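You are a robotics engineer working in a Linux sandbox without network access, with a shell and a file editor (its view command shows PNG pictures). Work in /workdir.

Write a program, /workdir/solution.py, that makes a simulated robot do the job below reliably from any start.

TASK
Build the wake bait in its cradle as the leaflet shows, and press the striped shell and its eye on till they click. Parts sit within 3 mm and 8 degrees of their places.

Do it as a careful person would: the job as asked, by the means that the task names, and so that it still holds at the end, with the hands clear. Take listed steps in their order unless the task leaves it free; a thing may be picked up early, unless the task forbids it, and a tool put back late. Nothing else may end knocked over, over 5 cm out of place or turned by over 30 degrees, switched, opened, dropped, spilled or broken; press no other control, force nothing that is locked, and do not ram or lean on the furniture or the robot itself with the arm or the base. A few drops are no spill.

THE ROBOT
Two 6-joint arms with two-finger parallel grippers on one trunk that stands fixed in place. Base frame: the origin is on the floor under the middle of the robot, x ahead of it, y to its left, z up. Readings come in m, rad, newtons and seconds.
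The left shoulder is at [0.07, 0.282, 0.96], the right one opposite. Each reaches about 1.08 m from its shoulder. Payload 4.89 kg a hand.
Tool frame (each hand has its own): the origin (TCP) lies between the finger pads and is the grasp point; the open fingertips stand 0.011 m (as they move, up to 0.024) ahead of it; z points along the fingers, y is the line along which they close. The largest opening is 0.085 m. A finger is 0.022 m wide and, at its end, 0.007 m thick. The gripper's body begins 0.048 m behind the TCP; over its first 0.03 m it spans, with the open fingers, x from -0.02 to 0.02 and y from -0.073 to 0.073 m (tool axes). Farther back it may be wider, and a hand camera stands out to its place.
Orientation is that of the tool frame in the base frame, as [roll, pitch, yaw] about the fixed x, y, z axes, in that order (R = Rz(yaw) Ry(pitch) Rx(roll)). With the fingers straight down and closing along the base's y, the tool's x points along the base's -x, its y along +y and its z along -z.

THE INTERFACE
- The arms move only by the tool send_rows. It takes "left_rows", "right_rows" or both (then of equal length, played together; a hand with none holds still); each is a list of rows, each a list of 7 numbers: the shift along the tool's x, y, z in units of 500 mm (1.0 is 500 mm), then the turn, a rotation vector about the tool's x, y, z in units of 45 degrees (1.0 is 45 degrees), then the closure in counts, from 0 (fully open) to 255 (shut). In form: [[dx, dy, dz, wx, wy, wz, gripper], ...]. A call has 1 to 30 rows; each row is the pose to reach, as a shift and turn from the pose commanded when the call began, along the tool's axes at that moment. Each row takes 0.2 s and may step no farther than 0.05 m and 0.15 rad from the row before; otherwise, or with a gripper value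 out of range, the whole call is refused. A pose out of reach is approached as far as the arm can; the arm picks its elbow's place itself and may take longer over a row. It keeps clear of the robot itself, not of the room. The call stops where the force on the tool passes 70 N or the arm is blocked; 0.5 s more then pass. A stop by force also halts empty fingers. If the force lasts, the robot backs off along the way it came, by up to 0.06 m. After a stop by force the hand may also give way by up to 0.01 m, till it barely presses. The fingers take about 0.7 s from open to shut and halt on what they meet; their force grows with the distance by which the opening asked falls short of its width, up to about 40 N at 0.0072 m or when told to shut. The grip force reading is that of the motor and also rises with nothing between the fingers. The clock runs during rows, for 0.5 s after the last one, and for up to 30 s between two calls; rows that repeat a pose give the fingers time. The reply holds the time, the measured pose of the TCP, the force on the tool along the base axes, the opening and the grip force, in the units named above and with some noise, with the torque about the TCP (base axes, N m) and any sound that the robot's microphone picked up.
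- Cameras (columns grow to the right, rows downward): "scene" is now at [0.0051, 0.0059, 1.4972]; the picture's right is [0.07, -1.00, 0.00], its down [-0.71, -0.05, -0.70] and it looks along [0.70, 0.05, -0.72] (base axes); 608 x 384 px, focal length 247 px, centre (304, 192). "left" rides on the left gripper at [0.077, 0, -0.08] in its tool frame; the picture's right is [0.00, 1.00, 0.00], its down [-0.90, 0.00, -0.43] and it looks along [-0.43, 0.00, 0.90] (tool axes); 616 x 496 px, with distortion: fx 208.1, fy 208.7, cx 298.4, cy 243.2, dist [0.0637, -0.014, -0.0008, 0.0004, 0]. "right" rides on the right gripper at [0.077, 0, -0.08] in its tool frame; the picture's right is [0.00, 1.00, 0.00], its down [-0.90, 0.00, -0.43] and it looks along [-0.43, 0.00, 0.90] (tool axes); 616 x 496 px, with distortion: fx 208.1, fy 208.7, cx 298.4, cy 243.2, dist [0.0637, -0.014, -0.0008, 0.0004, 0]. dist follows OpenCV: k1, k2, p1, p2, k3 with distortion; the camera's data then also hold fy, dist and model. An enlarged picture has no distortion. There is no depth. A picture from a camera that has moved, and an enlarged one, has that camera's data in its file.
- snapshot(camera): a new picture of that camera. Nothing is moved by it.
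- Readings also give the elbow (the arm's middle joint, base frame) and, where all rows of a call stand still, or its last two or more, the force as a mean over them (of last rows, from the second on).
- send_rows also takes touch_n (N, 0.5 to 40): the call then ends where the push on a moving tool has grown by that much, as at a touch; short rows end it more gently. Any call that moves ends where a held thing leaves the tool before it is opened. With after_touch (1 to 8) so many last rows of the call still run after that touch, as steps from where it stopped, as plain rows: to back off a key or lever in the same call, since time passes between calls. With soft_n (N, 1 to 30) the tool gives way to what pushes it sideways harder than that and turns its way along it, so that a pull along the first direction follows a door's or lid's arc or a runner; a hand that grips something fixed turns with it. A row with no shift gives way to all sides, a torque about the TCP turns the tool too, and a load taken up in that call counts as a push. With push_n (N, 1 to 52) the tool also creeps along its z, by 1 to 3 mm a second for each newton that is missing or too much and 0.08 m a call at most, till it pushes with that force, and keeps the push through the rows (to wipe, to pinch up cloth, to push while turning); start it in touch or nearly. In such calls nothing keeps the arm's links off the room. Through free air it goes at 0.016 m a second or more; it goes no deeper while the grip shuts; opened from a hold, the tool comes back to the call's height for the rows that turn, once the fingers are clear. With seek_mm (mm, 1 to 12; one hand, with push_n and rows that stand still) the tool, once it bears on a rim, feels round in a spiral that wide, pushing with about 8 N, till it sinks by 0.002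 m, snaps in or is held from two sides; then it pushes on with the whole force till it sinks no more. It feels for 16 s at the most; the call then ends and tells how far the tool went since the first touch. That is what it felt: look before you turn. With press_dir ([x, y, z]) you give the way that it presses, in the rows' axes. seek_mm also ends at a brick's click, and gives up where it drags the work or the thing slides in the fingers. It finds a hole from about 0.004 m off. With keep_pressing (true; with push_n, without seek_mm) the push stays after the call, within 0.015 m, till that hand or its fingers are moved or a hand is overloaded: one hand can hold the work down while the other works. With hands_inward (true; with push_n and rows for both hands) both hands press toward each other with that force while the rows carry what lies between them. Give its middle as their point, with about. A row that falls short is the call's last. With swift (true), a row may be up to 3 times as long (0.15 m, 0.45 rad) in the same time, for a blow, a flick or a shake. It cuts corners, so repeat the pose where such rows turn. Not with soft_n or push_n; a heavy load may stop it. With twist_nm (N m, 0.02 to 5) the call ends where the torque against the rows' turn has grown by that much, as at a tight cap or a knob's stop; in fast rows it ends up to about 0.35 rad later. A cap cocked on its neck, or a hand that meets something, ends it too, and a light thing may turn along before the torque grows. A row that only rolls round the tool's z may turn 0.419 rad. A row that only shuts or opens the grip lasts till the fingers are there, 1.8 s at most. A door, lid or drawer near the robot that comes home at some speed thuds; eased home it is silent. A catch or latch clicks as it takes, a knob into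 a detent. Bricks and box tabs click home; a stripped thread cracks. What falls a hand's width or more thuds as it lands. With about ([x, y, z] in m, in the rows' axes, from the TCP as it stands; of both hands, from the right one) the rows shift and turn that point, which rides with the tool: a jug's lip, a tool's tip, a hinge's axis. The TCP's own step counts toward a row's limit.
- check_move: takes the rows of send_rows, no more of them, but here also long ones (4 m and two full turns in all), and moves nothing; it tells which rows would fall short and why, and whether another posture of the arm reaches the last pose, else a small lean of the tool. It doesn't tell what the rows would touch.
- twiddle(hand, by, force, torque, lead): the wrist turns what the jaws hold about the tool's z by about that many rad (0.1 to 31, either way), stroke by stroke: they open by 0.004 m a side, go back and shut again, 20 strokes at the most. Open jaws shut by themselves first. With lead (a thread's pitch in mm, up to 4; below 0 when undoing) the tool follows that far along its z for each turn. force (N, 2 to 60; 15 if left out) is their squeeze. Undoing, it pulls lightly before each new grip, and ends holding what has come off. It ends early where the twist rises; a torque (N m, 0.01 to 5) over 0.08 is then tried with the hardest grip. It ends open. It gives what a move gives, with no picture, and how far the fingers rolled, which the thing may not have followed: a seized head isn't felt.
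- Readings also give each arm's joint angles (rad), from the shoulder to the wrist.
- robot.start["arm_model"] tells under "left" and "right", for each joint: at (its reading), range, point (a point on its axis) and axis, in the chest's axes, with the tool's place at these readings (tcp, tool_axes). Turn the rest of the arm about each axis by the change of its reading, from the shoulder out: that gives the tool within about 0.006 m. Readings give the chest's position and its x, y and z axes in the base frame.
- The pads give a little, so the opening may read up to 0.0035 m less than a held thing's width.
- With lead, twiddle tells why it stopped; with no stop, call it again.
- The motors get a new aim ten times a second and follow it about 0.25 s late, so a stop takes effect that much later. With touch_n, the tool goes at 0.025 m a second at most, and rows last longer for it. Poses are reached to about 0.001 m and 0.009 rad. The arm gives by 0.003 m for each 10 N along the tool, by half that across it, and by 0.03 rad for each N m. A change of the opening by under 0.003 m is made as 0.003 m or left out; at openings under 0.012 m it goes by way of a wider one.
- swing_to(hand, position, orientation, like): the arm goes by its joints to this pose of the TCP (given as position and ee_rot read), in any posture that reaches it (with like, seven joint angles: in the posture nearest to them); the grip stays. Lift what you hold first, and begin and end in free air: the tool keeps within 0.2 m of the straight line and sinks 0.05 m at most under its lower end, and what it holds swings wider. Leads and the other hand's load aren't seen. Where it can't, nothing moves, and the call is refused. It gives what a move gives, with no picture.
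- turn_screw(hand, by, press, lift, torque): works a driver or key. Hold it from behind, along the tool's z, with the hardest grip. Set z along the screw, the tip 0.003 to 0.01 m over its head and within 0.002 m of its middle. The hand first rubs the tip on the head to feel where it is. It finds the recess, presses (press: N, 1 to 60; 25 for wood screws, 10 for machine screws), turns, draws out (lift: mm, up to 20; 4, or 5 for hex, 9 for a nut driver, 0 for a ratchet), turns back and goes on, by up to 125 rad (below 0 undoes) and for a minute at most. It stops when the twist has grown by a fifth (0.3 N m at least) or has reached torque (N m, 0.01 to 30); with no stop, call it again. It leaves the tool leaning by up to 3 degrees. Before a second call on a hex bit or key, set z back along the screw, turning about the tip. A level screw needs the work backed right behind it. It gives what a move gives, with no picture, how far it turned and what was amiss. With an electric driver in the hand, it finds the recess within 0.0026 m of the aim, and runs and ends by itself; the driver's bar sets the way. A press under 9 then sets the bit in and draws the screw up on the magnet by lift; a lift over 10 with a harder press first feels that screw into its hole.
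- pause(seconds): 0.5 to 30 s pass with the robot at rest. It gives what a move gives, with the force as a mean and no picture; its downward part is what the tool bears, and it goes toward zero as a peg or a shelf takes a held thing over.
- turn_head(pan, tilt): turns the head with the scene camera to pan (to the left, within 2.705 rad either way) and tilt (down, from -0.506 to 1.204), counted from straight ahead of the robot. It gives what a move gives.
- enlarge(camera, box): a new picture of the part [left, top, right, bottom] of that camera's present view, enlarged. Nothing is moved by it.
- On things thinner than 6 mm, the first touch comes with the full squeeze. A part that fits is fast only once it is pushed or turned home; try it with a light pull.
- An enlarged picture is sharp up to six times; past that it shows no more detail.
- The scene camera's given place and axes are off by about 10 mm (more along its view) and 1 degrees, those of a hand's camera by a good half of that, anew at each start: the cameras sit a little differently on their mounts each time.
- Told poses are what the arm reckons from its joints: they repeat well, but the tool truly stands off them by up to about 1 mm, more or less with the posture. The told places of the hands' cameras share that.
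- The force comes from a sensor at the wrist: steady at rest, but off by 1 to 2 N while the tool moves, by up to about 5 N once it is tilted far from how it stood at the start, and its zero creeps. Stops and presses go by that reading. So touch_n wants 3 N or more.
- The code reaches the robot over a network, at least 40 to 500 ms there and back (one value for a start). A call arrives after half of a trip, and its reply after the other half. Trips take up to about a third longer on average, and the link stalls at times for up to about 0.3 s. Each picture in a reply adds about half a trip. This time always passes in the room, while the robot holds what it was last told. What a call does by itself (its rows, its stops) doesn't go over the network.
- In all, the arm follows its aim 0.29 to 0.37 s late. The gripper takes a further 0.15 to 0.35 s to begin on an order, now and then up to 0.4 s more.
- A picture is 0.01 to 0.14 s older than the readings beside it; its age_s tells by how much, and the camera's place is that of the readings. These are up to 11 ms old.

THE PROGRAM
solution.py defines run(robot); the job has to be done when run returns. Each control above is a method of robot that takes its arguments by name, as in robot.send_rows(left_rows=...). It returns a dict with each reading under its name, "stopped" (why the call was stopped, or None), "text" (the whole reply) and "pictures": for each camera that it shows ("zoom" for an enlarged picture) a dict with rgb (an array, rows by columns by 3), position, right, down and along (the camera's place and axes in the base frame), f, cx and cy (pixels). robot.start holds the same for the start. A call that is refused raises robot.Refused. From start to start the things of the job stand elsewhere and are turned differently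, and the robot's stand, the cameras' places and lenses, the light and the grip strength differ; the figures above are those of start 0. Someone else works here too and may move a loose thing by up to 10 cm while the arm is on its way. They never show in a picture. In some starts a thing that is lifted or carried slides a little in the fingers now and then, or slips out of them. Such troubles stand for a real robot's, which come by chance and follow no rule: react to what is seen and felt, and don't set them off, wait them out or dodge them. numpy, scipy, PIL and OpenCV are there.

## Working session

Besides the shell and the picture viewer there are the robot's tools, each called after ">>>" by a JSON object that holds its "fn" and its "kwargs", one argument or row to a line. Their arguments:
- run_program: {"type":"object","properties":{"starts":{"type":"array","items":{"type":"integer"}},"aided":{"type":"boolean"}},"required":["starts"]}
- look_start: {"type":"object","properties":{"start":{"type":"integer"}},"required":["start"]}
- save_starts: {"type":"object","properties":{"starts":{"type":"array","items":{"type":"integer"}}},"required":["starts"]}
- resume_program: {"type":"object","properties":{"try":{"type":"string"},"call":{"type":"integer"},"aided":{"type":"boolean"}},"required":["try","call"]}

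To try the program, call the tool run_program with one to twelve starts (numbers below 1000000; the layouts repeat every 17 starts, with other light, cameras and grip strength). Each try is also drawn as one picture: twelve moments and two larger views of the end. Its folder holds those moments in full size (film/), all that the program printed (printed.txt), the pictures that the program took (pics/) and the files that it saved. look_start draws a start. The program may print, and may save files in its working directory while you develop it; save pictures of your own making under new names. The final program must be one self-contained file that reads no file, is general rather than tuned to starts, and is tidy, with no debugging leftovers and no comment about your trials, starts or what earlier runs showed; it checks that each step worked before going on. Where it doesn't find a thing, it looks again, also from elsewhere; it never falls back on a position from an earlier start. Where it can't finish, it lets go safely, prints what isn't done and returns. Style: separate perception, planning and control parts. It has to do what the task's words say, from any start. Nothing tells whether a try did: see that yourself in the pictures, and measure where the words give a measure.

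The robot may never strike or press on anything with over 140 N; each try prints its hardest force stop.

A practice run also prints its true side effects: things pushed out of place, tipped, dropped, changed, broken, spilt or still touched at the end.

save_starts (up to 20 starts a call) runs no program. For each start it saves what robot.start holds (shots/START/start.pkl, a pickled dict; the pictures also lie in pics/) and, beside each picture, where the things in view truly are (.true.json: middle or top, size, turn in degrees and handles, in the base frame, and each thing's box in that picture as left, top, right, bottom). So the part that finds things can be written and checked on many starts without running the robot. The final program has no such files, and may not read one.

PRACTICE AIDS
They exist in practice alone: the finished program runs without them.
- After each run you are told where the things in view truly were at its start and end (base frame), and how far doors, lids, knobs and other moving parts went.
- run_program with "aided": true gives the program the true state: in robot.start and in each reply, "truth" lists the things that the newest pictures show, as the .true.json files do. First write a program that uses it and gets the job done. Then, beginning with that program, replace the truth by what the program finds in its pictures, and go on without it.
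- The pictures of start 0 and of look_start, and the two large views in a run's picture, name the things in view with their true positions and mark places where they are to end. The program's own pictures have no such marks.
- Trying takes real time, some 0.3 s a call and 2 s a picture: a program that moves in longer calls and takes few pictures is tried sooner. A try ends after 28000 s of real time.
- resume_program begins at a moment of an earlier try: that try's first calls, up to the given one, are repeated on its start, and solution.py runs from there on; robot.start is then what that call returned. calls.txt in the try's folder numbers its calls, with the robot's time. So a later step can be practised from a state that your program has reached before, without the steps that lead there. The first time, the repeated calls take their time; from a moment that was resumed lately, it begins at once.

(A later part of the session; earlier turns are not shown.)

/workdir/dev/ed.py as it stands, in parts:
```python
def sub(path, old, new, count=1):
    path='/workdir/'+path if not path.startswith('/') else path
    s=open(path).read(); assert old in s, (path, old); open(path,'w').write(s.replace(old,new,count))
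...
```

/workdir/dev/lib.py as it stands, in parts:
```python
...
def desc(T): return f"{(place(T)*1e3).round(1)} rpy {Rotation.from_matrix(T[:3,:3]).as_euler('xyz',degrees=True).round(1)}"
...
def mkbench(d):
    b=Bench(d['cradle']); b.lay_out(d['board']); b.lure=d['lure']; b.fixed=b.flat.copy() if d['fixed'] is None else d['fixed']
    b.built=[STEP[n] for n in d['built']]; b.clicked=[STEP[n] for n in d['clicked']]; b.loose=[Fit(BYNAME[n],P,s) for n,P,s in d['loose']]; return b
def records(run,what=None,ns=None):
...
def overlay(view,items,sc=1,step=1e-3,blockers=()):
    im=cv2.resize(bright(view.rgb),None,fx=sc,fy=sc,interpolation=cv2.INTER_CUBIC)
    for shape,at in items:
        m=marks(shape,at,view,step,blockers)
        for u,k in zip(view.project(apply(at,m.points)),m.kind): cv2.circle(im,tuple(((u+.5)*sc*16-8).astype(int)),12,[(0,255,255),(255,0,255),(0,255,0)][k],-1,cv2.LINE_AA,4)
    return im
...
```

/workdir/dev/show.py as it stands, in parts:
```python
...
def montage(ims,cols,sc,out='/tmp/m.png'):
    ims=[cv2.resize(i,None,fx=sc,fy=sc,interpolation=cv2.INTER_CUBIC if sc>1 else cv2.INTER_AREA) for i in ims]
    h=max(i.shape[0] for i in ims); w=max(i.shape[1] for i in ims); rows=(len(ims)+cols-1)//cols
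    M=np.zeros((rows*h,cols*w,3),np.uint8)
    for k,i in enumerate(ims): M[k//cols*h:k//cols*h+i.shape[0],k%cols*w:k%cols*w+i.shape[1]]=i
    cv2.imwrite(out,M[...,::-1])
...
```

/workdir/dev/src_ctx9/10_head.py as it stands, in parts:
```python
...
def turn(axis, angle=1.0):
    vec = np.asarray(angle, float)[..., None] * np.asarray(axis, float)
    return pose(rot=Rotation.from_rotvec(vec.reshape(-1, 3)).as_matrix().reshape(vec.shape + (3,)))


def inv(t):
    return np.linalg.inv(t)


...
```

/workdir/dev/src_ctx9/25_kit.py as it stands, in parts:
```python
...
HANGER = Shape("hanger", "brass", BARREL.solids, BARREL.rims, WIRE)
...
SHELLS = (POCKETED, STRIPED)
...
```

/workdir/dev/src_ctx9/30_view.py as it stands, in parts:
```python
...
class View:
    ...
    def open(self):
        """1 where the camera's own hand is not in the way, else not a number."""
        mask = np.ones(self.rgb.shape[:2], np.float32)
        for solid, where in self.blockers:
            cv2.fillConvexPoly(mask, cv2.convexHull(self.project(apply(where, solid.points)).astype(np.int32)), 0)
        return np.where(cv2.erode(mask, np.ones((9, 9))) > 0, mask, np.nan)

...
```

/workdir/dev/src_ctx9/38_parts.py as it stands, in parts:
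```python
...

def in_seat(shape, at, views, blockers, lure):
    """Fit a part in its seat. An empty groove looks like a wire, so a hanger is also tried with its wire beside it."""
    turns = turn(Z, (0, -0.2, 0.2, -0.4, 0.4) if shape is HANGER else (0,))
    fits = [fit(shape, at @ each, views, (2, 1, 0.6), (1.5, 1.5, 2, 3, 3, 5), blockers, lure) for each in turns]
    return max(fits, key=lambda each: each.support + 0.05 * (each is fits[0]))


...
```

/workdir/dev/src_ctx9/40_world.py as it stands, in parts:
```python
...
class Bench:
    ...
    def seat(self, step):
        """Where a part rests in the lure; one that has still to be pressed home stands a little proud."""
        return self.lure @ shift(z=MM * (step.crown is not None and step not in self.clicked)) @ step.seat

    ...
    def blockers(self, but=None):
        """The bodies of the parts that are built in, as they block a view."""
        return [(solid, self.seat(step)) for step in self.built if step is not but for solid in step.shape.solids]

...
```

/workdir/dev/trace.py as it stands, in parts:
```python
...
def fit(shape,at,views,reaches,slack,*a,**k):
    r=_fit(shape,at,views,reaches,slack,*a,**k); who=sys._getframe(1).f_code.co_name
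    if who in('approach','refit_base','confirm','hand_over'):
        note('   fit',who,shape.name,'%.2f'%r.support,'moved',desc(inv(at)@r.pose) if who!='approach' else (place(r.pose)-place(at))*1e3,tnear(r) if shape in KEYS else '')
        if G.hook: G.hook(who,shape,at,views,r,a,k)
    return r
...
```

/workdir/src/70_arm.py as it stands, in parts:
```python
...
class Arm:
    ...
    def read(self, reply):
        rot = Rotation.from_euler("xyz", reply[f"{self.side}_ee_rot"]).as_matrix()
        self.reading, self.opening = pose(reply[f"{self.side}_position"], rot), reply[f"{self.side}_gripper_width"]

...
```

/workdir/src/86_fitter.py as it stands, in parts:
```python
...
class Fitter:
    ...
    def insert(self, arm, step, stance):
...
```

```bash
cd /workdir; sed -n 60,160p src/50_kin.py; cat dev/lib.py dev/plib.py dev/trace.py dev/record.py dev/ed.py dev/build.py; cp -r src dev/src_ctx10
```

```text
class Terrain:
    """Heights of what stands on the bench, for asking how near a point comes to anything above a floor level."""

    RADII = np.array([0, 1, 2, 3, 4, 6, 8, 11, 15, 20, 26]) * MM

    def __init__(self, grid, heights, floor):
        self.grid, self.floor = grid, floor
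        levels = [np.where(heights > floor + 1.5 * MM, heights, 0).astype(np.float32)]
        for radius, last in zip(self.RADII[1:], self.RADII):
            source, growth = (levels[0], radius) if radius < 5 * MM else (levels[-1], radius - last)
            levels.append(cv2.dilate(source, grid.disc(growth)))
        self.levels = np.stack(levels, -1)
        self.sideways = np.r_[0, self.RADII[:-1] + grid.cell / 2]

    def gap(self, points):
        rows, columns = self.grid.index(points)
        gaps = np.full(rows.shape, self.RADII[-1])
        near = points[..., 2] < self.levels[rows, columns, -1] + self.RADII[-1]
        above = points[near][:, 2:] - self.levels[rows[near], columns[near]]
        gaps[near] = np.hypot(self.sideways, above.clip(0)).min(1)
        return gaps

    def clearance(self, kin, tools, opening, sweep=0.0):
        """How near the hand and wrist come to anything, for each tool pose."""
        points, berths = hand_points(round(opening / MM), round(sweep / MM))
        wrist = (kin.solve(tools)[3][:, :, None] + WRIST_BULGE).reshape(len(tools), -1, 3)
        return np.minimum((self.gap(apply(tools, points)) - berths).min(1), self.gap(wrist).min(1) - 10 * MM)


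def cheapest(costs, size=60):
    """The indices of the finite costs from the least upward, in batches."""
    order = np.argsort(costs)[:np.isfinite(costs).sum()]
    return [order[i:i + size] for i in range(0, len(order), size)]


def arm_cloud(kin, tool, opening):
    """A search tree of points over a hand and its wrist."""
    wrist = (kin.solve(tool)[3][:, None] + np.vstack([WRIST_BULGE, -WRIST_BULGE])).reshape(-1, 3)
    return cKDTree(np.vstack([apply(tool, hand_points(round(opening / MM))[0]), wrist]))


def plan_path(kin, start, goal, opening, terrain, other, load=np.zeros((1, 3))):
    """Tool poses that lead from start to goal clear of the terrain and of the other arm's points.

    The load is given as points in the tool's frame.
    """
    def gaps(tools):
        near = np.vstack([hand_points(round(opening / MM))[0][::7], load])
        apart = other.query(apply(tools, near), distance_upper_bound=0.03)[0].min(1)
        return np.minimum.reduce([terrain.clearance(kin, tools, opening), terrain.gap(apply(tools, load)).min(1), apart])

    def raised(tool, height, retreat):
        return nudged(tool, np.r_[unit((kin.base - place(tool)) * [1, 1, 0]) * retreat + max(height - tool[2, 3], 0) * Z, 0 * X])

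    def sideways(tools, tool):
        return np.linalg.norm((place(tools) - place(tool))[:, :2], axis=1) + 0.1 * np.linalg.norm(rotvec(tools @ inv(tool)), axis=1)

    start_gap, goal_gap = gaps(np.array([start, goal]))
    low, high = sorted((start[2, 3], goal[2, 3]))
    heights = [0, *(low + np.array([0.02, 0.045, 0.08, 0.12, 0.17])), high, high + 0.05]
    for retreat, height in itertools.product((0, 0.06, 0.15, 0.25), sorted(heights)):
        stops = [start, raised(start, height, 0), raised(start, height, retreat),
                 raised(goal, height, retreat), raised(goal, height, 0), goal]
        if retreat > 0.1:
            stops[1], stops[4] = raised(start, start[2, 3] + 0.02, 0), raised(goal, goal[2, 3] + 0.02, 0)
        legs = [(a, b) for a, b in zip(stops, stops[1:]) if not np.allclose(a, b)] or [(start, goal)]
        fine = np.vstack([kin.between(a, b, 0.008, 0.06) for a, b in legs])
        if kin.room(fine).min() < min(1 * MM, kin.room(start) - MM):
            continue
        needed = np.minimum(start_gap + 0.2 * sideways(fine, start), goal_gap + 0.2 * sideways(fine, goal)) - MM
        if (gaps(fine) >= np.minimum(needed, 12 * MM)).all():
            return np.vstack([[*kin.between(a, b, 0.035, 0.12), b] for a, b in legs])
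    raise Trouble("there is no free way for the hand")


def plan_view(kin, mount, yaw, target, direction, reach, terrain, bearing=0.12):
    """A tool pose of about this yaw whose camera sees a target from about the given direction and distance.

    Bearing is the angle from the tool's z toward the fingers at which the target should appear.
    Returns the pose and its cost, which is infinite if there is none.
    """
    rays = tilts(((0.15, 6), (0.3, 8), (0.5, 10), (0.75, 12)))[:, :3, :3] @ unit(direction)
    open_to_sight = terrain.gap(target + rays[:, None] * np.linspace(0.05, reach, 30)[:, None]).min(1) > 0
    rays = rays[(rays[:, 2] > 0.45) & (open_to_sight | ~open_to_sight.any())]
    turns = pairs(tilts(((0.2, 6), (0.4, 10), (0.6, 12))), spins(24) @ DOWN)[:, :3, :3]
    rays, turns = np.repeat(rays, len(turns), 0), np.tile(turns, (len(rays), 1, 1))
    tools = pose(target + reach * rays - turns @ place(mount), turns)
    local = -np.einsum("nji,nj->ni", turns, rays)
    off = np.hypot(1.5 * (np.arctan2(-local[:, 0], local[:, 2]) - bearing), np.arctan2(local[:, 1], local[:, 2]))
    room, pan, roll, _ = kin.solve(tools)
    cost = (4 * angle_between(rays, direction) + 3 * off ** 2 + 0.5 * angle_between(turns[:, :, 2], -Z)
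            + 0.15 * abs(pan + roll - yaw) + 0.3 * ramp(room, 0.03, 0.005))
    for batch in cheapest(np.where((room > 5 * MM) & (off < 0.45), cost, np.inf)):
        free = batch[terrain.clearance(kin, tools[batch], FULL_OPENING) > 14 * MM]
        if len(free):
            return tools[free[0]], cost[free[0]]
    return None, np.inf


"""offline library: current src + loaders of run logs"""
import sys,os,glob,pickle,time
exec(''.join(open(f).read() for f in sorted(glob.glob('/workdir/src/*.py'))))
sys.path.insert(0,'/workdir/dev')
from show import montage,bright
np.set_printoptions(precision=2,suppress=True,linewidth=190)
def desc(T): return f"{(place(T)*1e3).round(1)} rpy {Rotation.from_matrix(T[:3,:3]).as_euler('xyz',degrees=True).round(1)}"
def stream(path):
    with open(path,'rb') as f:
        while True:
            try: yield pickle.load(f)
            except (EOFError,pickle.UnpicklingError): return
@functools.lru_cache(maxsize=2)
def tape(run): return list(stream(f'/workdir/runs/{run}/tape.pkl'))
class Lens: correction=np.eye(4)
def mkview(run,l):
    r=tape(run)[l['n']][2]; p=r['pictures']['zoom']; c=l['camera']; L=Lens(); L.board_colour=l['colour']
    v=View(dict(p,rgb=cv2.imdecode(p['rgb'],cv2.IMREAD_COLOR),position=c[:3,3],right=c[:3,0],down=c[:3,1],along=c[:3,2]),L,hand_solids(l['tool'],l['opening']))
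    v.tool=l['tool']; v.truth=r.get('truth',[]); v.n=l['n']; return v
BYNAME={s.name:s for s in PINCHES}; STEP={s.name:s for s in STEPS}
def mkbench(d):
    b=Bench(d['cradle']); b.lay_out(d['board']); b.lure=d['lure']; b.fixed=b.flat.copy() if d['fixed'] is None else d['fixed']
    b.built=[STEP[n] for n in d['built']]; b.clicked=[STEP[n] for n in d['clicked']]; b.loose=[Fit(BYNAME[n],P,s) for n,P,s in d['loose']]; return b
def records(run,what=None,ns=None):
    for r in stream(f'/workdir/runs/{run}/log.pkl'):
        if (what is None or r['what'] in what) and (ns is None or r['n'] in ns):
            r['views']=[mkview(run,l) for l in r['views']]; r['run']=run; r['truth']=T=[]
            for v in r['views']:
                for t in v.truth:
                    if all(t['name']!=o['name'] or np.linalg.norm(np.subtract(t['centre'],o['centre']))>0.004 for o in T): T.append(t)
            for k in('shape','kind'):
                if k in r: r[k]=globals()[r[k]]
            yield r
def centre(shape,at): return apply(at,[0.012,0,0]) if shape is HANGER else place(at)
def terr(shape,at,truth):
    T=[(np.linalg.norm(centre(shape,at)-t['centre']),i) for i,t in enumerate(truth) if shape.name.split()[0] in t['name']]
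    return (min(T)[0]*1e3,truth[min(T)[1]]) if T else (999,None)
def overlay(view,items,sc=1,step=1e-3,blockers=()):
    im=cv2.resize(bright(view.rgb),None,fx=sc,fy=sc,interpolation=cv2.INTER_CUBIC)
    for shape,at in items:
        m=marks(shape,at,view,step,blockers)
        for u,k in zip(view.project(apply(at,m.points)),m.kind): cv2.circle(im,tuple(((u+.5)*sc*16-8).astype(int)),12,[(0,255,255),(255,0,255),(0,255,0)][k],-1,cv2.LINE_AA,4)
    return im
def logged(): return sorted(os.path.basename(os.path.dirname(p)) for p in glob.glob('/workdir/runs/*/log.pkl') if p>'/workdir/runs/027')
OLD=[0,2,3,5,6,7,8,10,11,13,16]
def old(s):
    import json
    d=pickle.load(open(f'/workdir/runs/{"024" if s!=8 else "023"}_start{s}/out.pkl','rb')); R=pickle.load(open('/workdir/dev/recal.pkl','rb'))[s]; L=[]
    for (c,b),c2 in zip(d['lens'],R[1]): l=Lens(); l.correction=c2; l.board_colour=b; L.append(l)
    def mk(l):
        c=l['told']; v=View(dict(l,position=c[:3,3],right=c[:3,0],down=c[:3,1],along=c[:3,2]),L[l['lens']],hand_solids(l['tool'],FULL_OPENING)); v.tool=l['tool']; return v
    V=[mk(l) for l in d['survey']]
    c,bo,fx,LL=pickle.load(open(f'/workdir/dev/bench{s}.pkl','rb'))
    pts=apply(bo,corners(np.linspace(-.16,.16,17),np.linspace(-.27,.27,28),(0,)))
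    for l in L: l.board_colour=median_colour([v for v in V if v.lens is l],pts)
    th={}
    for cam in ('scene','right','left'):
        for t in json.load(open(f'/workdir/shots/{s}/pics/000_{cam}.true.json'))['things']: th[(t['name'],tuple(t['centre']))]=t
    T=list(th.values()); bench=dict(cradle=c,board=bo,lure=c@shift(z=SHELL_DEPTH),fixed=fx,built=[],clicked=[],loose=[(n,P,1) for n,P in LL if 'shell' in n])
    out=[dict(what='sweep',run=f'old{s}',n=0,views=V,truth=T,bench=dict(bench,loose=[]),after=bench)]
    for i,(t,ls) in enumerate(d['close']):
        sh=[x for x in PINCHES if x.name in t['name']][0]; spot=np.array(t['centre'])
        if sh is HANGER:
            P=[P for n,P in LL if n=='hanger' and np.linalg.norm(centre(HANGER,P)-spot)<0.008]
            spot=place(P[0]) if P else spot
        out.append(dict(what='close',run=f'old{s}',n=i,views=[mk(l) for l in ls],truth=T,bench=bench,kind=sh,spot=spot))
    return out
def everything(what):
    for s in OLD: yield from (r for r in old(s) if r['what'] in what)
    for run in logged(): yield from records(run,what)
"""planner helpers on top of lib.py"""
exec(open('/workdir/dev/lib.py').read())
HOMES=[pose([0.42,s*0.45,1.08])@DOWN for s in(1,-1)]
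def kins(s):
    d=pickle.load(open(f'/workdir/shots/{s%17}/start.pkl','rb')); return [Kinematics(d['arm_model'][h],np.array(d['chest position'])) for h in('left','right')]
def rkins(run):
    d=next(stream(f'/workdir/runs/{run}/tape.pkl')); return [Kinematics(d['arm_model'][h],np.array(d['chest position'])) for h in('left','right')]
def bench_at(run,n):
    """the bench as recorded at the last record up to call n"""
    fixed=last=None
    for r in stream(f'/workdir/runs/{run}/log.pkl'):
        if r['n']>n: break
        if r['what']=='sweep': fixed=r['after']['fixed']
        else: last=r['bench']
    b=mkbench(dict(last,fixed=fixed))
    for p in b.loose:
        if p.shape is BALL: b.loose.remove(p); b.add(p)
    return b
def say(r):
    if r is None or r.pick is None: return 'NONE'
    L=lambda st:'lean %d/%d yaw %d o%d'%(np.degrees(np.arcsin(st.tool[2,0])),np.degrees(np.arcsin(st.tool[2,1])),np.degrees(heading(st.tool@DOWN)),st.opening*1e3)
    h=place(inv(r.pick.tool)@r.pick.part)*1e3
    t='LR'[r.hand]+' w%.0f '%(r.pick.width*1e3)+L(r.pick)+' u%.0f v%.0f'%(h[0],tip_reach(r.pick.width)*1e3-h[2])
    if r.put: t+=' put '+L(r.put)
    elif r.handover: t+=' HANDOVER %d'%(np.degrees(angle_between(r.handover[0].tool[:3,2],r.handover[1].tool[:3,2])))
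    else: t+=' LIFT'
    return t
def near(b,xy): return min(b.loose,key=lambda p:np.linalg.norm(place(p.pose)[:2]*1e3-xy))
def hmap(b,c=None,half=0.08,sc=4):
    h=b.heights()-b.table; im=cv2.applyColorMap((np.sqrt(h.clip(0,.12)/.12)*255).astype(np.uint8),cv2.COLORMAP_TURBO)[...,::-1]
    if c is not None: r,k=b.grid.index(c); n=int(half*1e3); im=cv2.resize(im[max(r-n,0):r+n,max(k-n,0):k+n],None,fx=sc,fy=sc,interpolation=0)
    return np.ascontiguousarray(im.transpose(1,0,2)[::-1,::-1])
import pickle,copy,os,time,traceback,sys,resource
np.set_printoptions(precision=2,suppress=True,linewidth=190)
def desc(T): return f"{(place(T)*1e3).round(1)} rpy {Rotation.from_matrix(T[:3,:3]).as_euler('xyz',degrees=True).round(1)}"
def _pack(r):
    r=dict(r)
    if 'pictures' in r: r['pictures']={k:dict(p,rgb=cv2.imencode('.png',p['rgb'],[cv2.IMWRITE_PNG_COMPRESSION,1])[1]) for k,p in r['pictures'].items()}
    return r
def _unpack(r):
    r=dict(r)
    if 'pictures' in r: r['pictures']={k:dict(p,rgb=cv2.imdecode(p['rgb'],cv2.IMREAD_COLOR)) for k,p in r['pictures'].items()}
    return r
class EndOfTape(BaseException): pass
def read_tape(path):
    with open(path,'rb') as f:
        while True:
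            try: yield pickle.load(f)
            except EOFError: return
class Tape:
    def __init__(self,robot,path=None,upto=10**9):
        self.robot=robot; self.n=0; self.upto=upto if path else 0; self.Refused=getattr(robot,'Refused',RuntimeError)
        self.old=read_tape(path) if path else None
        self.start=_unpack(next(self.old)) if path else robot.start
        self.out=open('tape.pkl','wb') if robot else None; self.put(_pack(self.start)); self.last=self.start; self.truth=[]; self.clock=0
    def put(self,x):
        if self.out: pickle.dump(x,self.out); self.out.flush()
    def __getattr__(self,name):
        def call(**kw):
            self.n+=1
            if self.n<=self.upto:
                e=next(self.old,None)
                if e is None: raise EndOfTape('end')
                if e[0]!=name: raise EndOfTape(f'call {self.n}: {name} but tape has {e[0]}')
                self.put(e); r=_unpack(e[2])
            elif self.robot is None: raise EndOfTape('upto')
            else:
                r=getattr(self.robot,name)(**kw); self.put((name,kw,_pack(r)))
            self.last=r; self.clock=r.get('clock',self.clock)
            if name=='enlarge': self.truth=r.get('truth',[])
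            if r.get('heard'): note('   heard',r['heard'])
            if r.get('stopped') and 'as was asked' not in r['stopped']: note('   STOPPED',r['stopped'])
            return r
        return call
class G: tape=None; f=None; job=None; hook=None
def note(*a):
    print(f'[{G.tape.n:4d} {time.process_time():5.0f}]',*a,file=G.f,flush=True)
_fit=fit; KEYS=(SLUG,BALL,HANGER,EYE,LIP)
def fit(shape,at,views,reaches,slack,*a,**k):
    r=_fit(shape,at,views,reaches,slack,*a,**k); who=sys._getframe(1).f_code.co_name
    if who in('approach','refit_base','confirm','hand_over'):
        note('   fit',who,shape.name,'%.2f'%r.support,'moved',desc(inv(at)@r.pose) if who!='approach' else (place(r.pose)-place(at))*1e3,tnear(r) if shape in KEYS else '')
        if G.hook: G.hook(who,shape,at,views,r,a,k)
    return r
_in_hand=in_hand
def in_hand(shape,held,tool,view,*a):
    r=_in_hand(shape,held,tool,view,*a); h=inv(tool)@r.pose
    note('   in hand',shape.name,'%.2f'%r.support,desc(h),'change',(place(h)-place(held))*1e3,np.degrees(rotvec(h@inv(held))).round(1),tnear(r))
    if G.hook: G.hook('in_hand',shape,tool@held,[view],r,(),{})
    return r
_find_large=find_large
def find_large(shape,*a,**k):
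    r=_find_large(shape,*a,**k); note('   large',shape.name,'%.2f'%r.support,desc(r.pose)); return r
_close_up=close_up
def close_up(kind,views,spot,floor):
    r=_close_up(kind,views,spot,floor)
    note('   close',(spot*1e3).round(),*(['%s %.2f/%.2f=%.3f %s'%(r.shape.name,r.likeness,r.support,r.promise,desc(r.pose)),tnear(r)] if r else [kind[0].name,'nothing']))
    return r
def tnear(r):
    c=apply(r.pose,[0.012,0,0]) if r.shape is HANGER else place(r.pose)
    T=[(np.linalg.norm(c-t['centre']),t) for t in G.tape.truth if r.shape.name.split()[0] in t['name']]
    if not T: return ''
    e,t=min(T,key=lambda x:x[0]); return 'TRUE e%.1f t%s'%(e*1e3,t.get('tilt')) if e<0.015 else 'false'
_calibrate=calibrate
def calibrate(s,g):
    r=_calibrate(s,g); note('   calibrated',len(s),desc(r[0]),'%.2f'%(r[1]*1e3)); return r
def lean(T): return 'lean %d/%d yaw %d'%(np.degrees(np.arcsin(T[2,0].clip(-1,1))),np.degrees(np.arcsin(T[2,1].clip(-1,1))),np.degrees(heading(T@DOWN)))
def short(x):
    if isinstance(x,Arm): return x.side
    if isinstance(x,Step): return '<'+x.name+'>'
    if isinstance(x,Fit): return f'{x.shape.name}@{(place(x.pose)*1e3).round()}'
    if isinstance(x,Stance): return f'({lean(x.tool)} w{x.width*1e3:.0f} o{x.opening*1e3:.0f})'
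    if isinstance(x,Route): return 'route['+' '.join(['LR'[x.hand]]+[k+short(v) for k,v in(('pick',x.pick),('put',x.put)) if v]+(['HANDOVER'] if x.handover else []))+']'
    if isinstance(x,(float,np.floating)): return '%.2f'%x
    if isinstance(x,tuple): return '('+' '.join(map(short,x))+')'
    if isinstance(x,np.ndarray) and x.shape==(3,): return str((x*1e3).round())
    return '' if isinstance(x,(np.ndarray,list,Load)) else str(x)[:30]
def spy(cls,name,after=None,before=True):
    f=getattr(cls,name)
    def g(self,*a,**k):
        if before: note(name,*map(short,a))
        try: r=f(self,*a,**k)
        except Trouble as e:
            if before: note('!!',name,type(e).__name__,e)
            raise
        except Exception:
            if before: note('!! EXC',name,traceback.format_exc())
            raise
        if after: after(self,a,r)
        return r
    setattr(cls,name,g)
def truths(names=None):
    return ' | '.join(f"{t['name'].split()[-1]} {t['centre']} y{t.get('yaw')} t{t.get('tilt')}" for t in G.tape.truth if names is None or any(n in t['name'] for n in names))
for n in('pick','set_down','rake','drag','hand_over','insert','press','write_off'): spy(Fitter,n)
for n in('calibrate','find_board','find_again','inspect'): spy(Surveyor,n)
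spy(Surveyor,'take_stock',lambda s,a,r:note('   missing',[(k.name,s.bench.missing(k)) for k in PINCHES if s.bench.missing(k)],'rss',resource.getrusage(0).ru_maxrss//1000))
for n in('from_bench','from_hand','rake','drag'): spy(Planner,n,lambda s,a,r,n=n:note('   plan',n,*map(short,a[:1]),short(r)),False)
def _low(s,a,r):
    b=G.job.bench; t='   lower touch %s F %s'%(r,G.tape.last.get(s.side+'_ft_force'))
    if s.load: st=b.pending()[0]; t+=' part-seat %s'%(apply(inv(b.lure),place(s.tool@s.load.held))*1e3-apply(inv(b.lure),place(b.seat(st)))*1e3)
    else: t+=' tip z %.1f'%((s.tool[2,3]-tip_reach(0)-b.lure[2,3])*1e3)
    note(t)
spy(Arm,'lower',_low,False)
spy(Arm,'feel',lambda s,a,r:r and sys._getframe(2).f_code.co_name!='lower' and note('   touched',(place(s.tool)-place(a[0]))*1e3),False)
spy(Arm,'push',lambda s,a,r:note('   push',a,G.tape.last.get(s.side+'_ft_force'),'z %.1f'%((s.tool[2,3]-tip_reach(0)-G.job.bench.lure[2,3])*1e3)),False)
spy(Arm,'jaws',lambda s,a,r:a[0]<0.085 and note('   jaws %.1f -> %.1f'%(a[0]*1e3,s.opening*1e3)),False)
spy(Surveyor,'hints',lambda s,a,r:r and note('   hints',' '.join('%s%.2f'%(h.shape.name[0],h.promise) for h in r[:30])),False)
_adv=Job.advance
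def _adv2(s,st):
    try: _adv(s,st)
    except Trouble as e:
        if 'no hand' in str(e) or 'there is no' in str(e): note('!!',e)
        raise
    except Exception: note('!! EXC',traceback.format_exc()); raise
Job.advance=_adv2
spy(Job,'__init__',lambda s,a,r:setattr(G,'job',s),False)
spy(Bench,'build',lambda s,a,r:note('BUILT',a[0].name),False)
_run=run
def run(robot,path=None,upto=10**9):
    if robot is not None and os.path.exists('/workdir/dev/resume.txt'):
        path,upto=open('/workdir/dev/resume.txt').read().split(); path=f'/workdir/runs/{path}/tape.pkl'; upto=int(upto)
    G.f=open('trace.txt','w') if robot is not None else sys.stdout; G.tape=Tape(robot,path,upto)
    try: _run(G.tape)
    except Exception: traceback.print_exc(); traceback.print_exc(file=G.f)
    note('end clock',G.tape.clock); print('calls',G.tape.n,'cpu %.0f'%time.process_time(),'clock',G.tape.clock,'rss',resource.getrusage(0).ru_maxrss//1000)
_in_seat=in_seat
def in_seat(shape,at,views,*a):
    r=_in_seat(shape,at,views,*a); note('   fit sits',shape.name,'%.2f'%r.support,'moved',desc(inv(at)@r.pose),tnear(r) if shape in KEYS else '')
    if G.hook: G.hook('sits',shape,at,views,r,a,{})
    return r
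# records perception inputs for offline work
def _pv(v): return dict(n=v.n,camera=v.camera,colour=v.lens.board_colour.copy(),tool=v.blockers[0][1],opening=v.opening)
def _pb(b,full=False): return dict(cradle=b.cradle,lure=b.lure,board=b.board,fixed=(b.fixed*1e3).astype(np.float16) if 0 else (b.fixed.astype(np.float32) if full else None),built=[s.name for s in b.built],clicked=[s.name for s in b.clicked],loose=[(p.shape.name,p.pose,p.support) for p in b.loose])
_SN={id(v):k for k,v in list(globals().items()) if isinstance(v,Shape)}
def _rec(what,views,**k):
    with open(globals().get('LOGPATH','log.pkl'),'ab') as f: pickle.dump(dict(what=what,n=G.tape.n,views=[_pv(v) for v in views],**k),f)
_look=Arm.look
def _look2(self,*a):
    v=_look(self,*a); v.n=G.tape.n; v.opening=self.opening; return v
Arm.look=_look2
_mb=Surveyor.map_bench
def _mb2(self,views):
    b=_pb(self.bench); r=_mb(self,views); _rec('sweep',views,bench=b,after=_pb(self.bench,True)); return r
Surveyor.map_bench=_mb2
_id=Surveyor.identify
def _id2(self,kind,views,spot):
    _rec('close',views,bench=_pb(self.bench),kind=_SN[id(kind[0])],spot=spot); return _id(self,kind,views,spot)
Surveyor.identify=_id2
def _hook(who,shape,at,views,r,a,k):
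    if who!='close': _rec(who,views,shape=_SN[id(shape)],at=at,pose=r.pose,support=r.support,bench=_pb(G.job.bench))
G.hook=_hook
def sub(path, old, new, count=1):
    path='/workdir/'+path if not path.startswith('/') else path
    s=open(path).read(); assert old in s, (path, old); open(path,'w').write(s.replace(old,new,count))
def between(path, start, end, new):
    path='/workdir/'+path
    s=open(path).read(); i=s.index(start); j=s.index(end,i+len(start)) if end else len(s); open(path,'w').write(s[:i]+new+s[j:])
import sys,glob
src=''.join(open(f).read() for f in sorted(glob.glob('/workdir/src/*.py')))
extra=''.join('\n\n'+open(f).read() for f in sys.argv[1:])
open('/workdir/solution.py','w').write(src.rstrip('\n')+'\n'+extra)
```

```bash
cd /workdir; grep -n "tail hanger" runs/029_start6/trace.txt | head; awk '/BUILT rear belly hanger/{f=1} f{print; c++} c>70{exit}' runs/029_start6/trace.txt | cut -c1-220
```

```text
112:[ 255    78] insert right <tail hanger> (lean 0/-2 yaw 92 w10 o14)
120:[ 275    80] BUILT tail hanger
235:[ 420   105] BUILT tail hanger
[ 231    73] BUILT rear belly hanger
[ 231    74]    plan from_bench hanger@[ 799. -138.  753.] (3.96 route[L pick(lean 13/0 yaw 73 w2 o13) HANDOVER])
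[ 231    74] pick left hanger@[ 799. -138.  753.] (lean 13/0 yaw 73 w2 o13)
[ 232    74]    jaws 12.6 -> 13.6
[ 234    74]    fit approach hanger 0.89 moved [ 0.14 -0.05  0.27] TRUE e0.8 t90
[ 237    74]    jaws -3.5 -> 1.9
[ 239    75]    in hand hanger 0.85 [ 2.9 -0.3 44. ] rpy [-164.1   89.9  105.5] change [-0.16 -0.28 -0.46] [ 0.1  0.  -0.4] TRUE e0.3 t90
[ 239    76]    plan from_hand 0 route[L HANDOVER]
[ 239    76] hand_over left route[L HANDOVER]
[ 241    76]    in hand hanger 0.99 [ 3.1 -0.3 43.7] rpy [-97.9  77.8 172.3] change [ 0.18 -0.07 -0.33] [ 1.6 12.1  0.6] TRUE e3.0 t130
[ 241    77]    plan from_hand 0 route[L HANDOVER]
[ 241    77] hand_over left route[L HANDOVER]
[ 243    78]    in hand hanger 0.99 [ 3.2 -0.3 43.7] rpy [-97.5  77.7 172.4] change [0.05 0.   0.01] [-0.1  0.1 -0.3] TRUE e3.6 t132
[ 244    78]    jaws 20.0 -> 19.5
[ 248    78]    fit hand_over hanger 0.75 moved [-0.1 -0.9  0.5] rpy [ 0.4 -0.6 -0. ] TRUE e4.3 t132
[ 252    78]    jaws 4.5 -> 9.9
[ 253    78]    jaws 11.6 -> 12.0
[ 255    78]    in hand hanger 0.63 [-0.  -0.5 26. ] rpy [-0.3  0.1  3.5] change [-0.01 -0.48 -0.25] [-0.3  0.1  3.5] TRUE e2.7 t132
[ 255    78]    plan from_hand 1 route[R put(lean 0/-2 yaw 92 w10 o14)]
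[ 255    78] insert right <tail hanger> (lean 0/-2 yaw 92 w10 o14)
[ 260    79]    in hand hanger 0.76 [ 0.2 -0.6 25.8] rpy [ 0.7 -0.   5.1] change [ 0.16 -0.08 -0.23] [ 1.  -0.1  1.6] TRUE e1.7 t176
[ 261    79]    fit refit_base pocketed shell 0.96 moved [-0.3  0.3  0.6] rpy [ 0.7 -0.3  0.1] 
[ 265    79]    lower touch False F [0.0, -0.1, 0.4] part-seat [-0.04  0.1   0.08]
[ 266    79]    jaws 14.0 -> 14.1
[ 268    79]    fit sits hanger 0.83 moved [-0.6  0.  -0.3] rpy [0.6 1.2 9.5] TRUE e0.6 t175
[ 268    79] find_again hanger@[784. -53. 783.]
[ 275    80]    fit confirm hanger 0.68 moved [-0.8  0.5  0.5] rpy [-0.2  1.9 -1. ] TRUE e1.7 t175
[ 275    80] BUILT tail hanger
[ 275    81]    plan from_bench slug@[882. 290. 758.] (0.21 route[L pick(lean 0/0 yaw -84 w11 o22) put(lean 0/0 yaw 104 w11 o15)])
[ 275    81] pick left slug@[882. 290. 758.] (lean 0/0 yaw -84 w11 o22)
[ 276    81]    jaws 22.0 -> 22.1
[ 279    81]    fit approach slug 0.89 moved [ 0.35 -0.1   0.15] TRUE e1.0 t0
[ 282    81]    jaws 5.4 -> 10.9
[ 284    82]    in hand slug 0.99 [-0.4 -0.1 26.6] rpy [-179.3   -0.5    0. ] change [ 0.06 -0.14 -0.26] [ 0.7 -0.5  0. ] TRUE e0.9 t1
[ 284    82]    plan from_hand 0 route[L put(lean 0/0 yaw 74 w11 o15)]
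[ 284    82] insert left <front slug> (lean 0/0 yaw 74 w11 o15)
[ 287    82]    in hand slug 0.97 [-0.4 -0.1 26.5] rpy [-179.3   -0.4    0. ] change [ 0.02  0.   -0.02] [0.1 0.1 0. ] TRUE e0.9 t1
[ 288    82]    fit refit_base pocketed shell 0.92 moved [ 0.3 -0.3  0.4] rpy [ 2.  -0.   0.1] 
[ 292    82]    lower touch False F [0.4, -0.6, 0.8] part-seat [0.09 0.02 0.12]
[ 293    82]    jaws 15.0 -> 14.7
[ 295    82]    fit sits slug 0.85 moved [ 0.1 -0.2  0. ] rpy [-0.5  0.4 -0.3] TRUE e1.3 t2
[ 295    82] BUILT front slug
[ 295    83]    plan from_bench slug@[992. 236. 758.] (0.81 route[L pick(lean 9/0 yaw 160 w11 o22) put(lean 9/1 yaw -60 w11 o15)])
[ 295    83] pick left slug@[992. 236. 758.] (lean 9/0 yaw 160 w11 o22)
[ 296    83]    jaws 22.0 -> 22.1
[ 298    83]    fit approach slug 0.91 moved [-0.05  0.25  0.15] TRUE e0.9 t0
[ 301    83]    jaws 5.4 -> 10.9
[ 303    84]    in hand slug 0.99 [ 0.1 -0.  26.6] rpy [170.    0.5  89.9] change [-0.04 -0.02 -0.15] [-0.5 -0.  -0.1] TRUE e0.8 t0
[ 303    84]    plan from_hand 0 route[L put(lean 9/1 yaw -60 w11 o15)]
[ 303    84] insert left <middle slug> (lean 9/1 yaw -60 w11 o15)
[ 306    84]    in hand slug 0.95 [ 0.2 -0.  26.5] rpy [170.    0.6  89.9] change [ 0.14  0.   -0.14] [-0.1 -0.  -0. ] TRUE e0.3 t2
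[ 307    84]    fit refit_base pocketed shell 0.97 moved [-0.1  0.1  0.3] rpy [2.  0.1 0.1] 
[ 310    84]    lower touch False F [0.4, -0.8, -0.5] part-seat [0.18 0.08 1.28]
[ 311    84]    jaws 15.0 -> 14.7
[ 313    84]    fit sits slug 0.82 moved [-0.3 -0.5  0.1] rpy [-0.1  0.2  0.3] TRUE e1.2 t2
[ 313    84] BUILT middle slug
[ 313    85]    plan from_bench slug@[706. 292. 758.] (0.49 route[L pick(lean 0/0 yaw -81 w11 o22) put(lean 0/-2 yaw 104 w11 o15)])
[ 313    85] pick left slug@[706. 292. 758.] (lean 0/0 yaw -81 w11 o22)
[ 314    85]    jaws 22.0 -> 21.6
[ 316    86]    fit approach slug 0.93 moved [ 0.06 -0.06  0.4 ] TRUE e0.9 t0
[ 319    86]    jaws 5.4 -> 10.9
[ 321    86]    in hand slug 0.95 [-2.2 -0.  25.1] rpy [-179.9   -0.2  -15. ] change [ 0.35 -0.04 -0.39] [ 0.  -0.2 -0. ] TRUE e0.8 t0
[ 321    86]    plan from_hand 0 route[L put(lean 0/-1 yaw 89 w11 o15)]
[ 321    86] insert left <rear slug> (lean 0/-1 yaw 89 w11 o15)
[ 324    86]    in hand slug 1.00 [-2.1 -0.  25. ] rpy [-179.6   -0.4  -15. ] change [ 0.1   0.01 -0.17] [ 0.2 -0.3 -0. ] TRUE e1.4 t2
[ 325    87]    fit refit_base pocketed shell 0.98 moved [ 0.5 -0.3  0.6] rpy [ 1.8 -0.2 -0.2] 
[ 330    87]    lower touch False F [0.1, -0.6, -0.4] part-seat [-0.01 -0.44  1.89]
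[ 331    87]    jaws 15.0 -> 14.7
[ 333    87]    fit sits slug 0.86 moved [ 0.1  0.1 -0.1] rpy [-0.3 -0.1  0.1] TRUE e1.4 t2
[ 333    87] BUILT rear slug
[ 333    88]    plan from_bench ball@[770. 205. 766.] (0.95 route[L pick(lean 0/-6 yaw -61 w14 o25) put(lean 1/0 yaw 179 w14 o18)])
```

```bash
cd /workdir; python3 - <<'E'
import sys; sys.path.insert(0,'/workdir/dev')
from ed import *
sub('src/38_parts.py','''def in_seat(shape, at, views, blockers, lure):
    """Fit a part in its seat. An empty groove looks like a wire, so a hanger is also tried with its wire beside it."""
    turns = turn(Z, (0, -0.2, 0.2, -0.4, 0.4) if shape is HANGER else (0,))
    fits = [fit(shape, at @ each, views, (2, 1, 0.6), (1.5, 1.5, 2, 3, 3, 5), blockers, lure) for each in turns]
    return max(fits, key=lambda each: each.support + 0.05 * (each is fits[0]))
''','''def variants(shape):
    """The turns by which a part may be off unnoticed: a hanger's wire swung round its barrel, or a shell rolled on its back."""
    if shape is HANGER:
        return turn(Z, (0, -0.2, 0.2, -0.4, 0.4))
    return turn(X, (0, -0.15, 0.15, -0.3, 0.3) if shape in SHELLS else (0,))


def likeliest(fits, margin):
    """The best supported of some fits, where the first has a lead by a margin."""
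    return max(fits, key=lambda each: each.support + margin * (each is fits[0]))


def fit_variants(shape, at, *arguments):
    return likeliest([fit(shape, at @ each, *arguments) for each in variants(shape)], 0.05)


def in_seat(shape, at, views, blockers, lure):
    return fit_variants(shape, at, views, (2, 1, 0.6), (1.5, 1.5, 2, 3, 3, 5), blockers, lure)
''')
E
cat > /tmp/a.py <<'E'
exec(open('/workdir/dev/lib.py').read())
ims=[]
for r in records('029_start6',['in_hand','sits','confirm'],[255,260,268,275]):
    v=r['views'][0]
    print(r['what'],r['n'],'%.2f'%r['support'])
    if r['what']=='in_hand':
        for a in (0,-.1,.1,-.2,.2,-.3,.3,-.4,.4):
            f=fit(HANGER,r['at']@turn(Z,a),[v],(2.4,1.2,.6,.3),(2,2,2,5,5,5))
            print('   ',a,'%.2f'%f.support,desc(inv(r['at'])@f.pose))
    else:
        b=mkbench(r['bench'])
        for a in (0,-.2,.2,-.4,.4):
            f=fit(HANGER,r['at']@turn(Z,a),r['views'],(2,1,.6),(1.5,1.5,2,3,3,5),b.blockers())
            print('   ',a,'%.2f'%f.support,desc(inv(b.seat(STEP['tail hanger']))@f.pose))
    ims.append(overlay(v,[(HANGER,r['pose'])]))
montage(ims,2,1)
E
python3 /tmp/a.py
```

```text
in_hand 255 0.63
    0 0.69 [-0.  -0.5 -0.2] rpy [0.  0.2 3.6]
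    -0.1 0.60 [ 0.1 -0.7 -0.4] rpy [ 0.8  0.1 -5.4]
    0.1 0.80 [ 0.1 -0.3 -0.4] rpy [-1.2  0.2  9.7]
    -0.2 0.61 [ 0.1 -0.6 -0.5] rpy [  0.4   0.1 -10.5]
    0.2 0.98 [ 0.1 -0.5 -0.5] rpy [ 0.   0.2 13.8]
    -0.3 0.59 [ 0.1 -0.6 -0.4] rpy [  0.2   0.2 -13.7]
    0.3 0.98 [ 0.3 -0.5 -0.7] rpy [ 0.1  0.  14.1]
    -0.4 0.57 [ 0.1 -0.7 -0.4] rpy [  0.6   0.4 -23.2]
    0.4 0.74 [-0.  -0.6 -0.2] rpy [ 0.7 -0.1 23. ]
in_hand 260 0.76
    0 0.77 [ 0.2 -0.1 -0.3] rpy [ 1.  -0.2  1.6]
    -0.1 0.67 [ 0.1 -0.1 -0.1] rpy [ 1.   0.1 -4.9]
    0.1 0.91 [ 0.1  0.  -0.1] rpy [0.4 0.1 9.4]
    -0.2 0.63 [ 0.2 -0.1 -0.2] rpy [  1.    0.1 -10.8]
    0.2 0.95 [ 0.1  0.  -0.1] rpy [ 0.4  0.  11.3]
    -0.3 0.65 [ 0.2 -0.1 -0.2] rpy [  0.8   0.3 -16.7]
    0.3 0.92 [ 0.1 -0.1 -0.2] rpy [ 1.1 -0.4 14.1]
    -0.4 0.62 [ 0.3 -0.1 -0.3] rpy [  0.9   0.2 -20.6]
    0.4 0.76 [ 0.2 -0.1 -0.2] rpy [ 1.  -0.5 19.5]
sits 268 0.83
    0 0.67 [-0.5 -0.   0.4] rpy [-179.8   -0.7   -0.4]
    -0.2 0.70 [-0.7 -0.   0.1] rpy [180.   -1.1  10.9]
    0.2 0.83 [-0.6 -0.   0.3] rpy [-179.4   -1.2   -9.5]
    -0.4 0.74 [-0.6 -0.1  0.2] rpy [179.6  -1.4  22.9]
    0.4 0.71 [-0.6 -0.   0.3] rpy [-179.3   -1.1  -21.6]
confirm 275 0.68
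    0 0.58 [-0.4 -0.4 -0.5] rpy [180.   -1.    0.8]
    -0.2 0.55 [-0.4 -0.5 -0.4] rpy [179.4  -2.2  11.2]
    0.2 0.87 [-0.6 -0.4 -0.4] rpy [-179.1   -2.8   -8.6]
    -0.4 0.53 [-0.4 -0.4 -0.6] rpy [178.9  -1.   24.1]
    0.4 0.55 [-0.4 -0.5 -0.4] rpy [-179.4   -1.2  -23.3]
```

View /tmp/m.png

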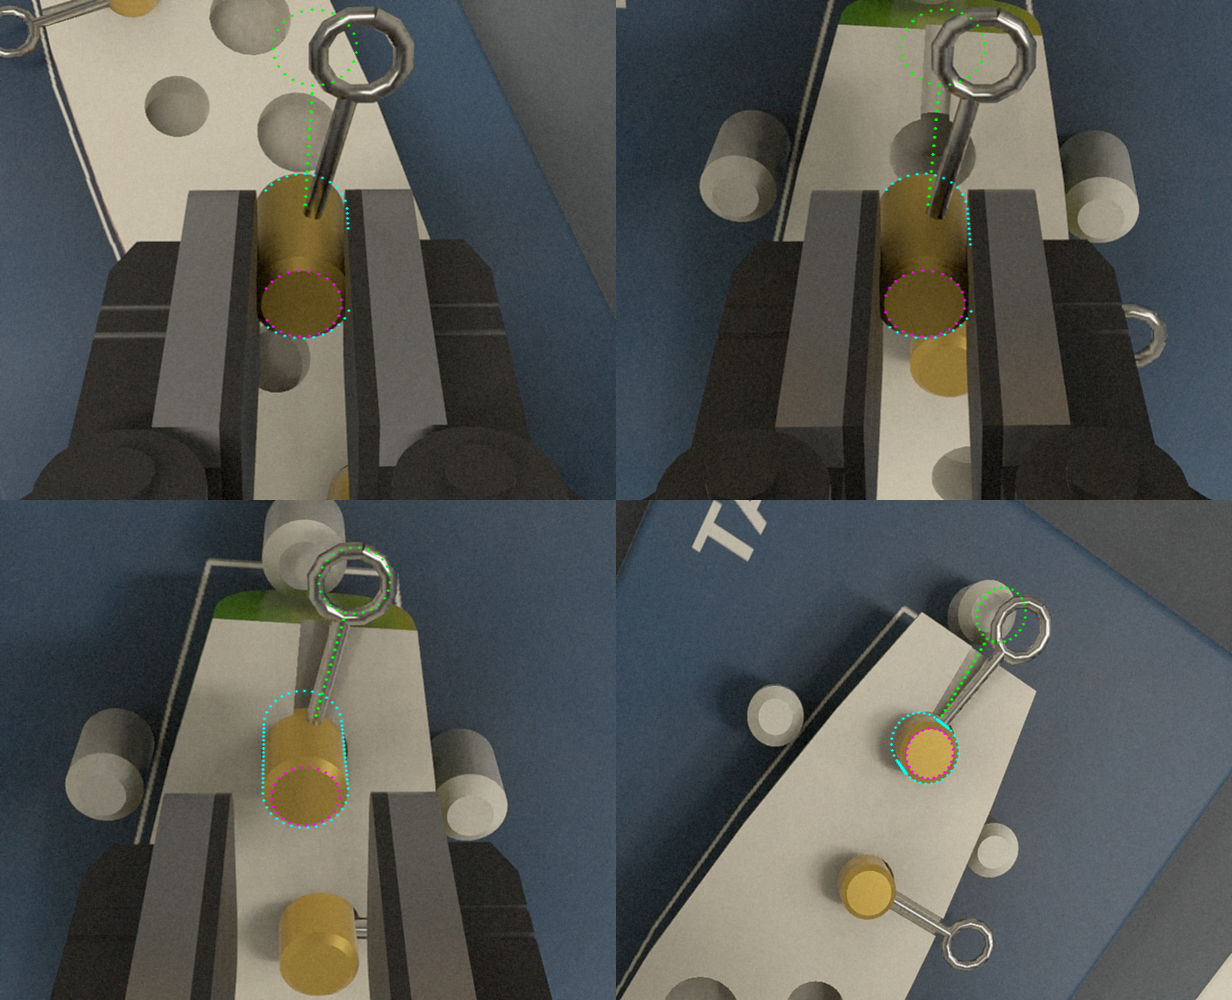

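```bash
cd /workdir; grep -n "striped" runs/030_start3/trace.txt | cut -c1-230 | sed -n 1,90p
```

```text
23:[  69     9]    large striped shell 0.78 [ 866.1 -121.8  748.8] rpy [ -0.3  -0.2 -93.5]
284:[ 496   121]    plan from_bench striped shell@[ 866. -122.  749.] (0.35 route[R pick(lean 0/0 yaw 86 w53 o64) put(lean 0/-1 yaw -89 w53 o57)])
285:[ 496   121] pick right striped shell@[ 866. -122.  749.] (lean 0/0 yaw 86 w53 o64)
287:[ 499   121]    fit approach striped shell 0.92 moved [ 0.73 -0.05  0.16] 
289:[ 504   122]    in hand striped shell 0.96 [ 8.3  0.1 21.6] rpy [-179.9    0.2    0.3] change [ 0.49  0.1  -0.64] [0.1 0.2 0.3] TRUE e8.1 t0
291:[ 504   122] insert right <striped shell> (lean 0/-1 yaw -89 w53 o57)
295:[ 506   122] find_again striped shell@[658.  52. 766.]
296:[ 513   122]    fit confirm striped shell 0.22 moved [-0.   0.1  1.9] rpy [-3.8  0.3  0. ] 
297:[ 513   123]    large striped shell 0.82 [628.3  50.  747.3] rpy [ 0.7  0.5 92.9]
298:[ 513   123]    plan from_bench striped shell@[628.  50. 747.] (inf None)
299:[ 513   123]    plan rake striped shell@[628.  50. 747.] (inf None)
300:[ 513   124]    plan drag striped shell@[628.  50. 747.] (6.25 (0 (lean 0/0 yaw 92 w35 o40) [   1. -135.    0.]))
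301:[ 513   124] drag left striped shell@[628.  50. 747.] (lean 0/0 yaw 92 w35 o40) [   1. -135.    0.]
303:[ 517   124]    fit approach striped shell 0.78 moved [-1.73  1.02 -0.05] 
306:[ 523   124] find_again striped shell@[628. -84. 747.]
307:[ 530   124]    fit confirm striped shell 0.20 moved [ 0.1  0.3 -0.1] rpy [-1.2 -0.7  0.5] 
308:[ 530   125]    large striped shell 0.80 [623.2 -66.9 747.4] rpy [-0.2 -0.5 89.2]
322:[ 536   127]    plan from_bench striped shell@[623. -67. 747.] (2.05 route[L pick(lean 0/0 yaw -90 w53 o64) put(lean 0/-1 yaw -89 w53 o57)])
323:[ 536   127] pick left striped shell@[623. -67. 747.] (lean 0/0 yaw -90 w53 o64)
325:[ 540   127]    fit approach striped shell 0.80 moved [-1.08 -2.54 -1.07] 
330:[ 544   127] find_again striped shell@[622. -69. 743.]
331:[ 551   128]    fit confirm striped shell 0.31 moved [ 0.2  1.1 -0.5] rpy [ 3.4 -0.1 -0.6] 
332:[ 551   128]    large striped shell 0.80 [617.9 -68.4 746.3] rpy [-1.4 -0.9 88.8]
346:[ 557   131]    plan from_bench striped shell@[618. -68. 746.] (2.99 route[L pick(lean 0/-4 yaw 88 w53 o59) put(lean 0/-2 yaw 90 w53 o57)])
347:[ 557   131] pick left striped shell@[618. -68. 746.] (lean 0/-4 yaw 88 w53 o59)
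349:[ 561   131]    fit approach striped shell 0.83 moved [0.53 0.67 0.08] 
351:[ 566   132]    in hand striped shell 0.85 [-9.3 -0.3 22.2] rpy [-176.4   -0.1  179.9] change [-0.29 -0.33 -0.81] [-0.1  0.1 -0.1] TRUE e8.7 t15
353:[ 566   132] insert left <striped shell> (lean 0/-2 yaw 90 w53 o57)
354:[ 568   132]    in hand striped shell 0.81 [-9.5 -0.3 22.2] rpy [-176.1   -0.2  180. ] change [-0.2  -0.    0.02] [-0.3  0.1  0. ] TRUE e8.7 t13
369:[ 615   132] !! insert Trouble the striped shell does not go in
371:[ 615   132] insert left <striped shell> (lean 0/-3 yaw 90 w53 o57)
372:[ 617   133]    in hand striped shell 0.80 [-9.5 -0.4 22. ] rpy [-176.    -0.1  180. ] change [-0.01 -0.03 -0.18] [-0.1 -0.1  0. ] TRUE e8.5 t14
387:[ 669   133] !! insert Trouble the striped shell does not go in
392:[ 673   134] find_again striped shell@[844. -41. 757.]
393:[ 680   135]    fit confirm striped shell 0.42 moved [-0.6  0.4 -2.7] rpy [0.3 0.6 0.3] 
394:[ 680   135]    large striped shell 0.92 [842.7 -42.  749.9] rpy [-3.6 -0.1 90.9]
413:[ 723   144]    large striped shell 0.89 [842.5 -42.  749.7] rpy [-0.9 -0.1 91. ]
427:[ 842   238]    large striped shell 0.89 [842.  -42.  750.2] rpy [-1.8 -0.3 91. ]
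497:[1058   348]    large striped shell 0.89 [841.9 -42.  749.4] rpy [-0.8 -0.4 91.2]
510:[1171   437]    large striped shell 0.88 [841.8 -42.  750.1] rpy [-1.7 -0.3 91.2]
536:[1277   547]    large striped shell 0.92 [854.8 -47.8 749.7] rpy [-0.7 -0.6 74.5]
549:[1390   651]    large striped shell 0.91 [854.7 -47.8 750.1] rpy [-1.4 -0.7 74.4]
575:[1493   754]    large striped shell 0.94 [866.9 -66.5 750. ] rpy [-1.5 -0.6 49. ]
588:[1606   853]    large striped shell 0.87 [866.7 -66.7 749.8] rpy [-1.3 -0.4 49. ]
608:[1675   953]    large striped shell 0.93 [870.2 -99.  749.8] rpy [-1.3 -0.1 16.6]
621:[1788  1051]    large striped shell 0.89 [870.1 -99.1 749.8] rpy [-1.9 -0.1 16.5]
647:[1893  1157]    large striped shell 0.90 [ 890.  -118.4  749.8] rpy [-1.5 -0.1  1.8]
660:[2006  1261]    large striped shell 0.84 [ 889.7 -118.7  749.8] rpy [-1.8  0.   1.7]
679:[2093  1362]    large striped shell 0.91 [ 889.9 -118.4  749.8] rpy [-1.5 -0.1  1.8]
692:[2206  1459]    large striped shell 0.84 [ 889.8 -118.7  749.7] rpy [-1.9 -0.   1.7]
```

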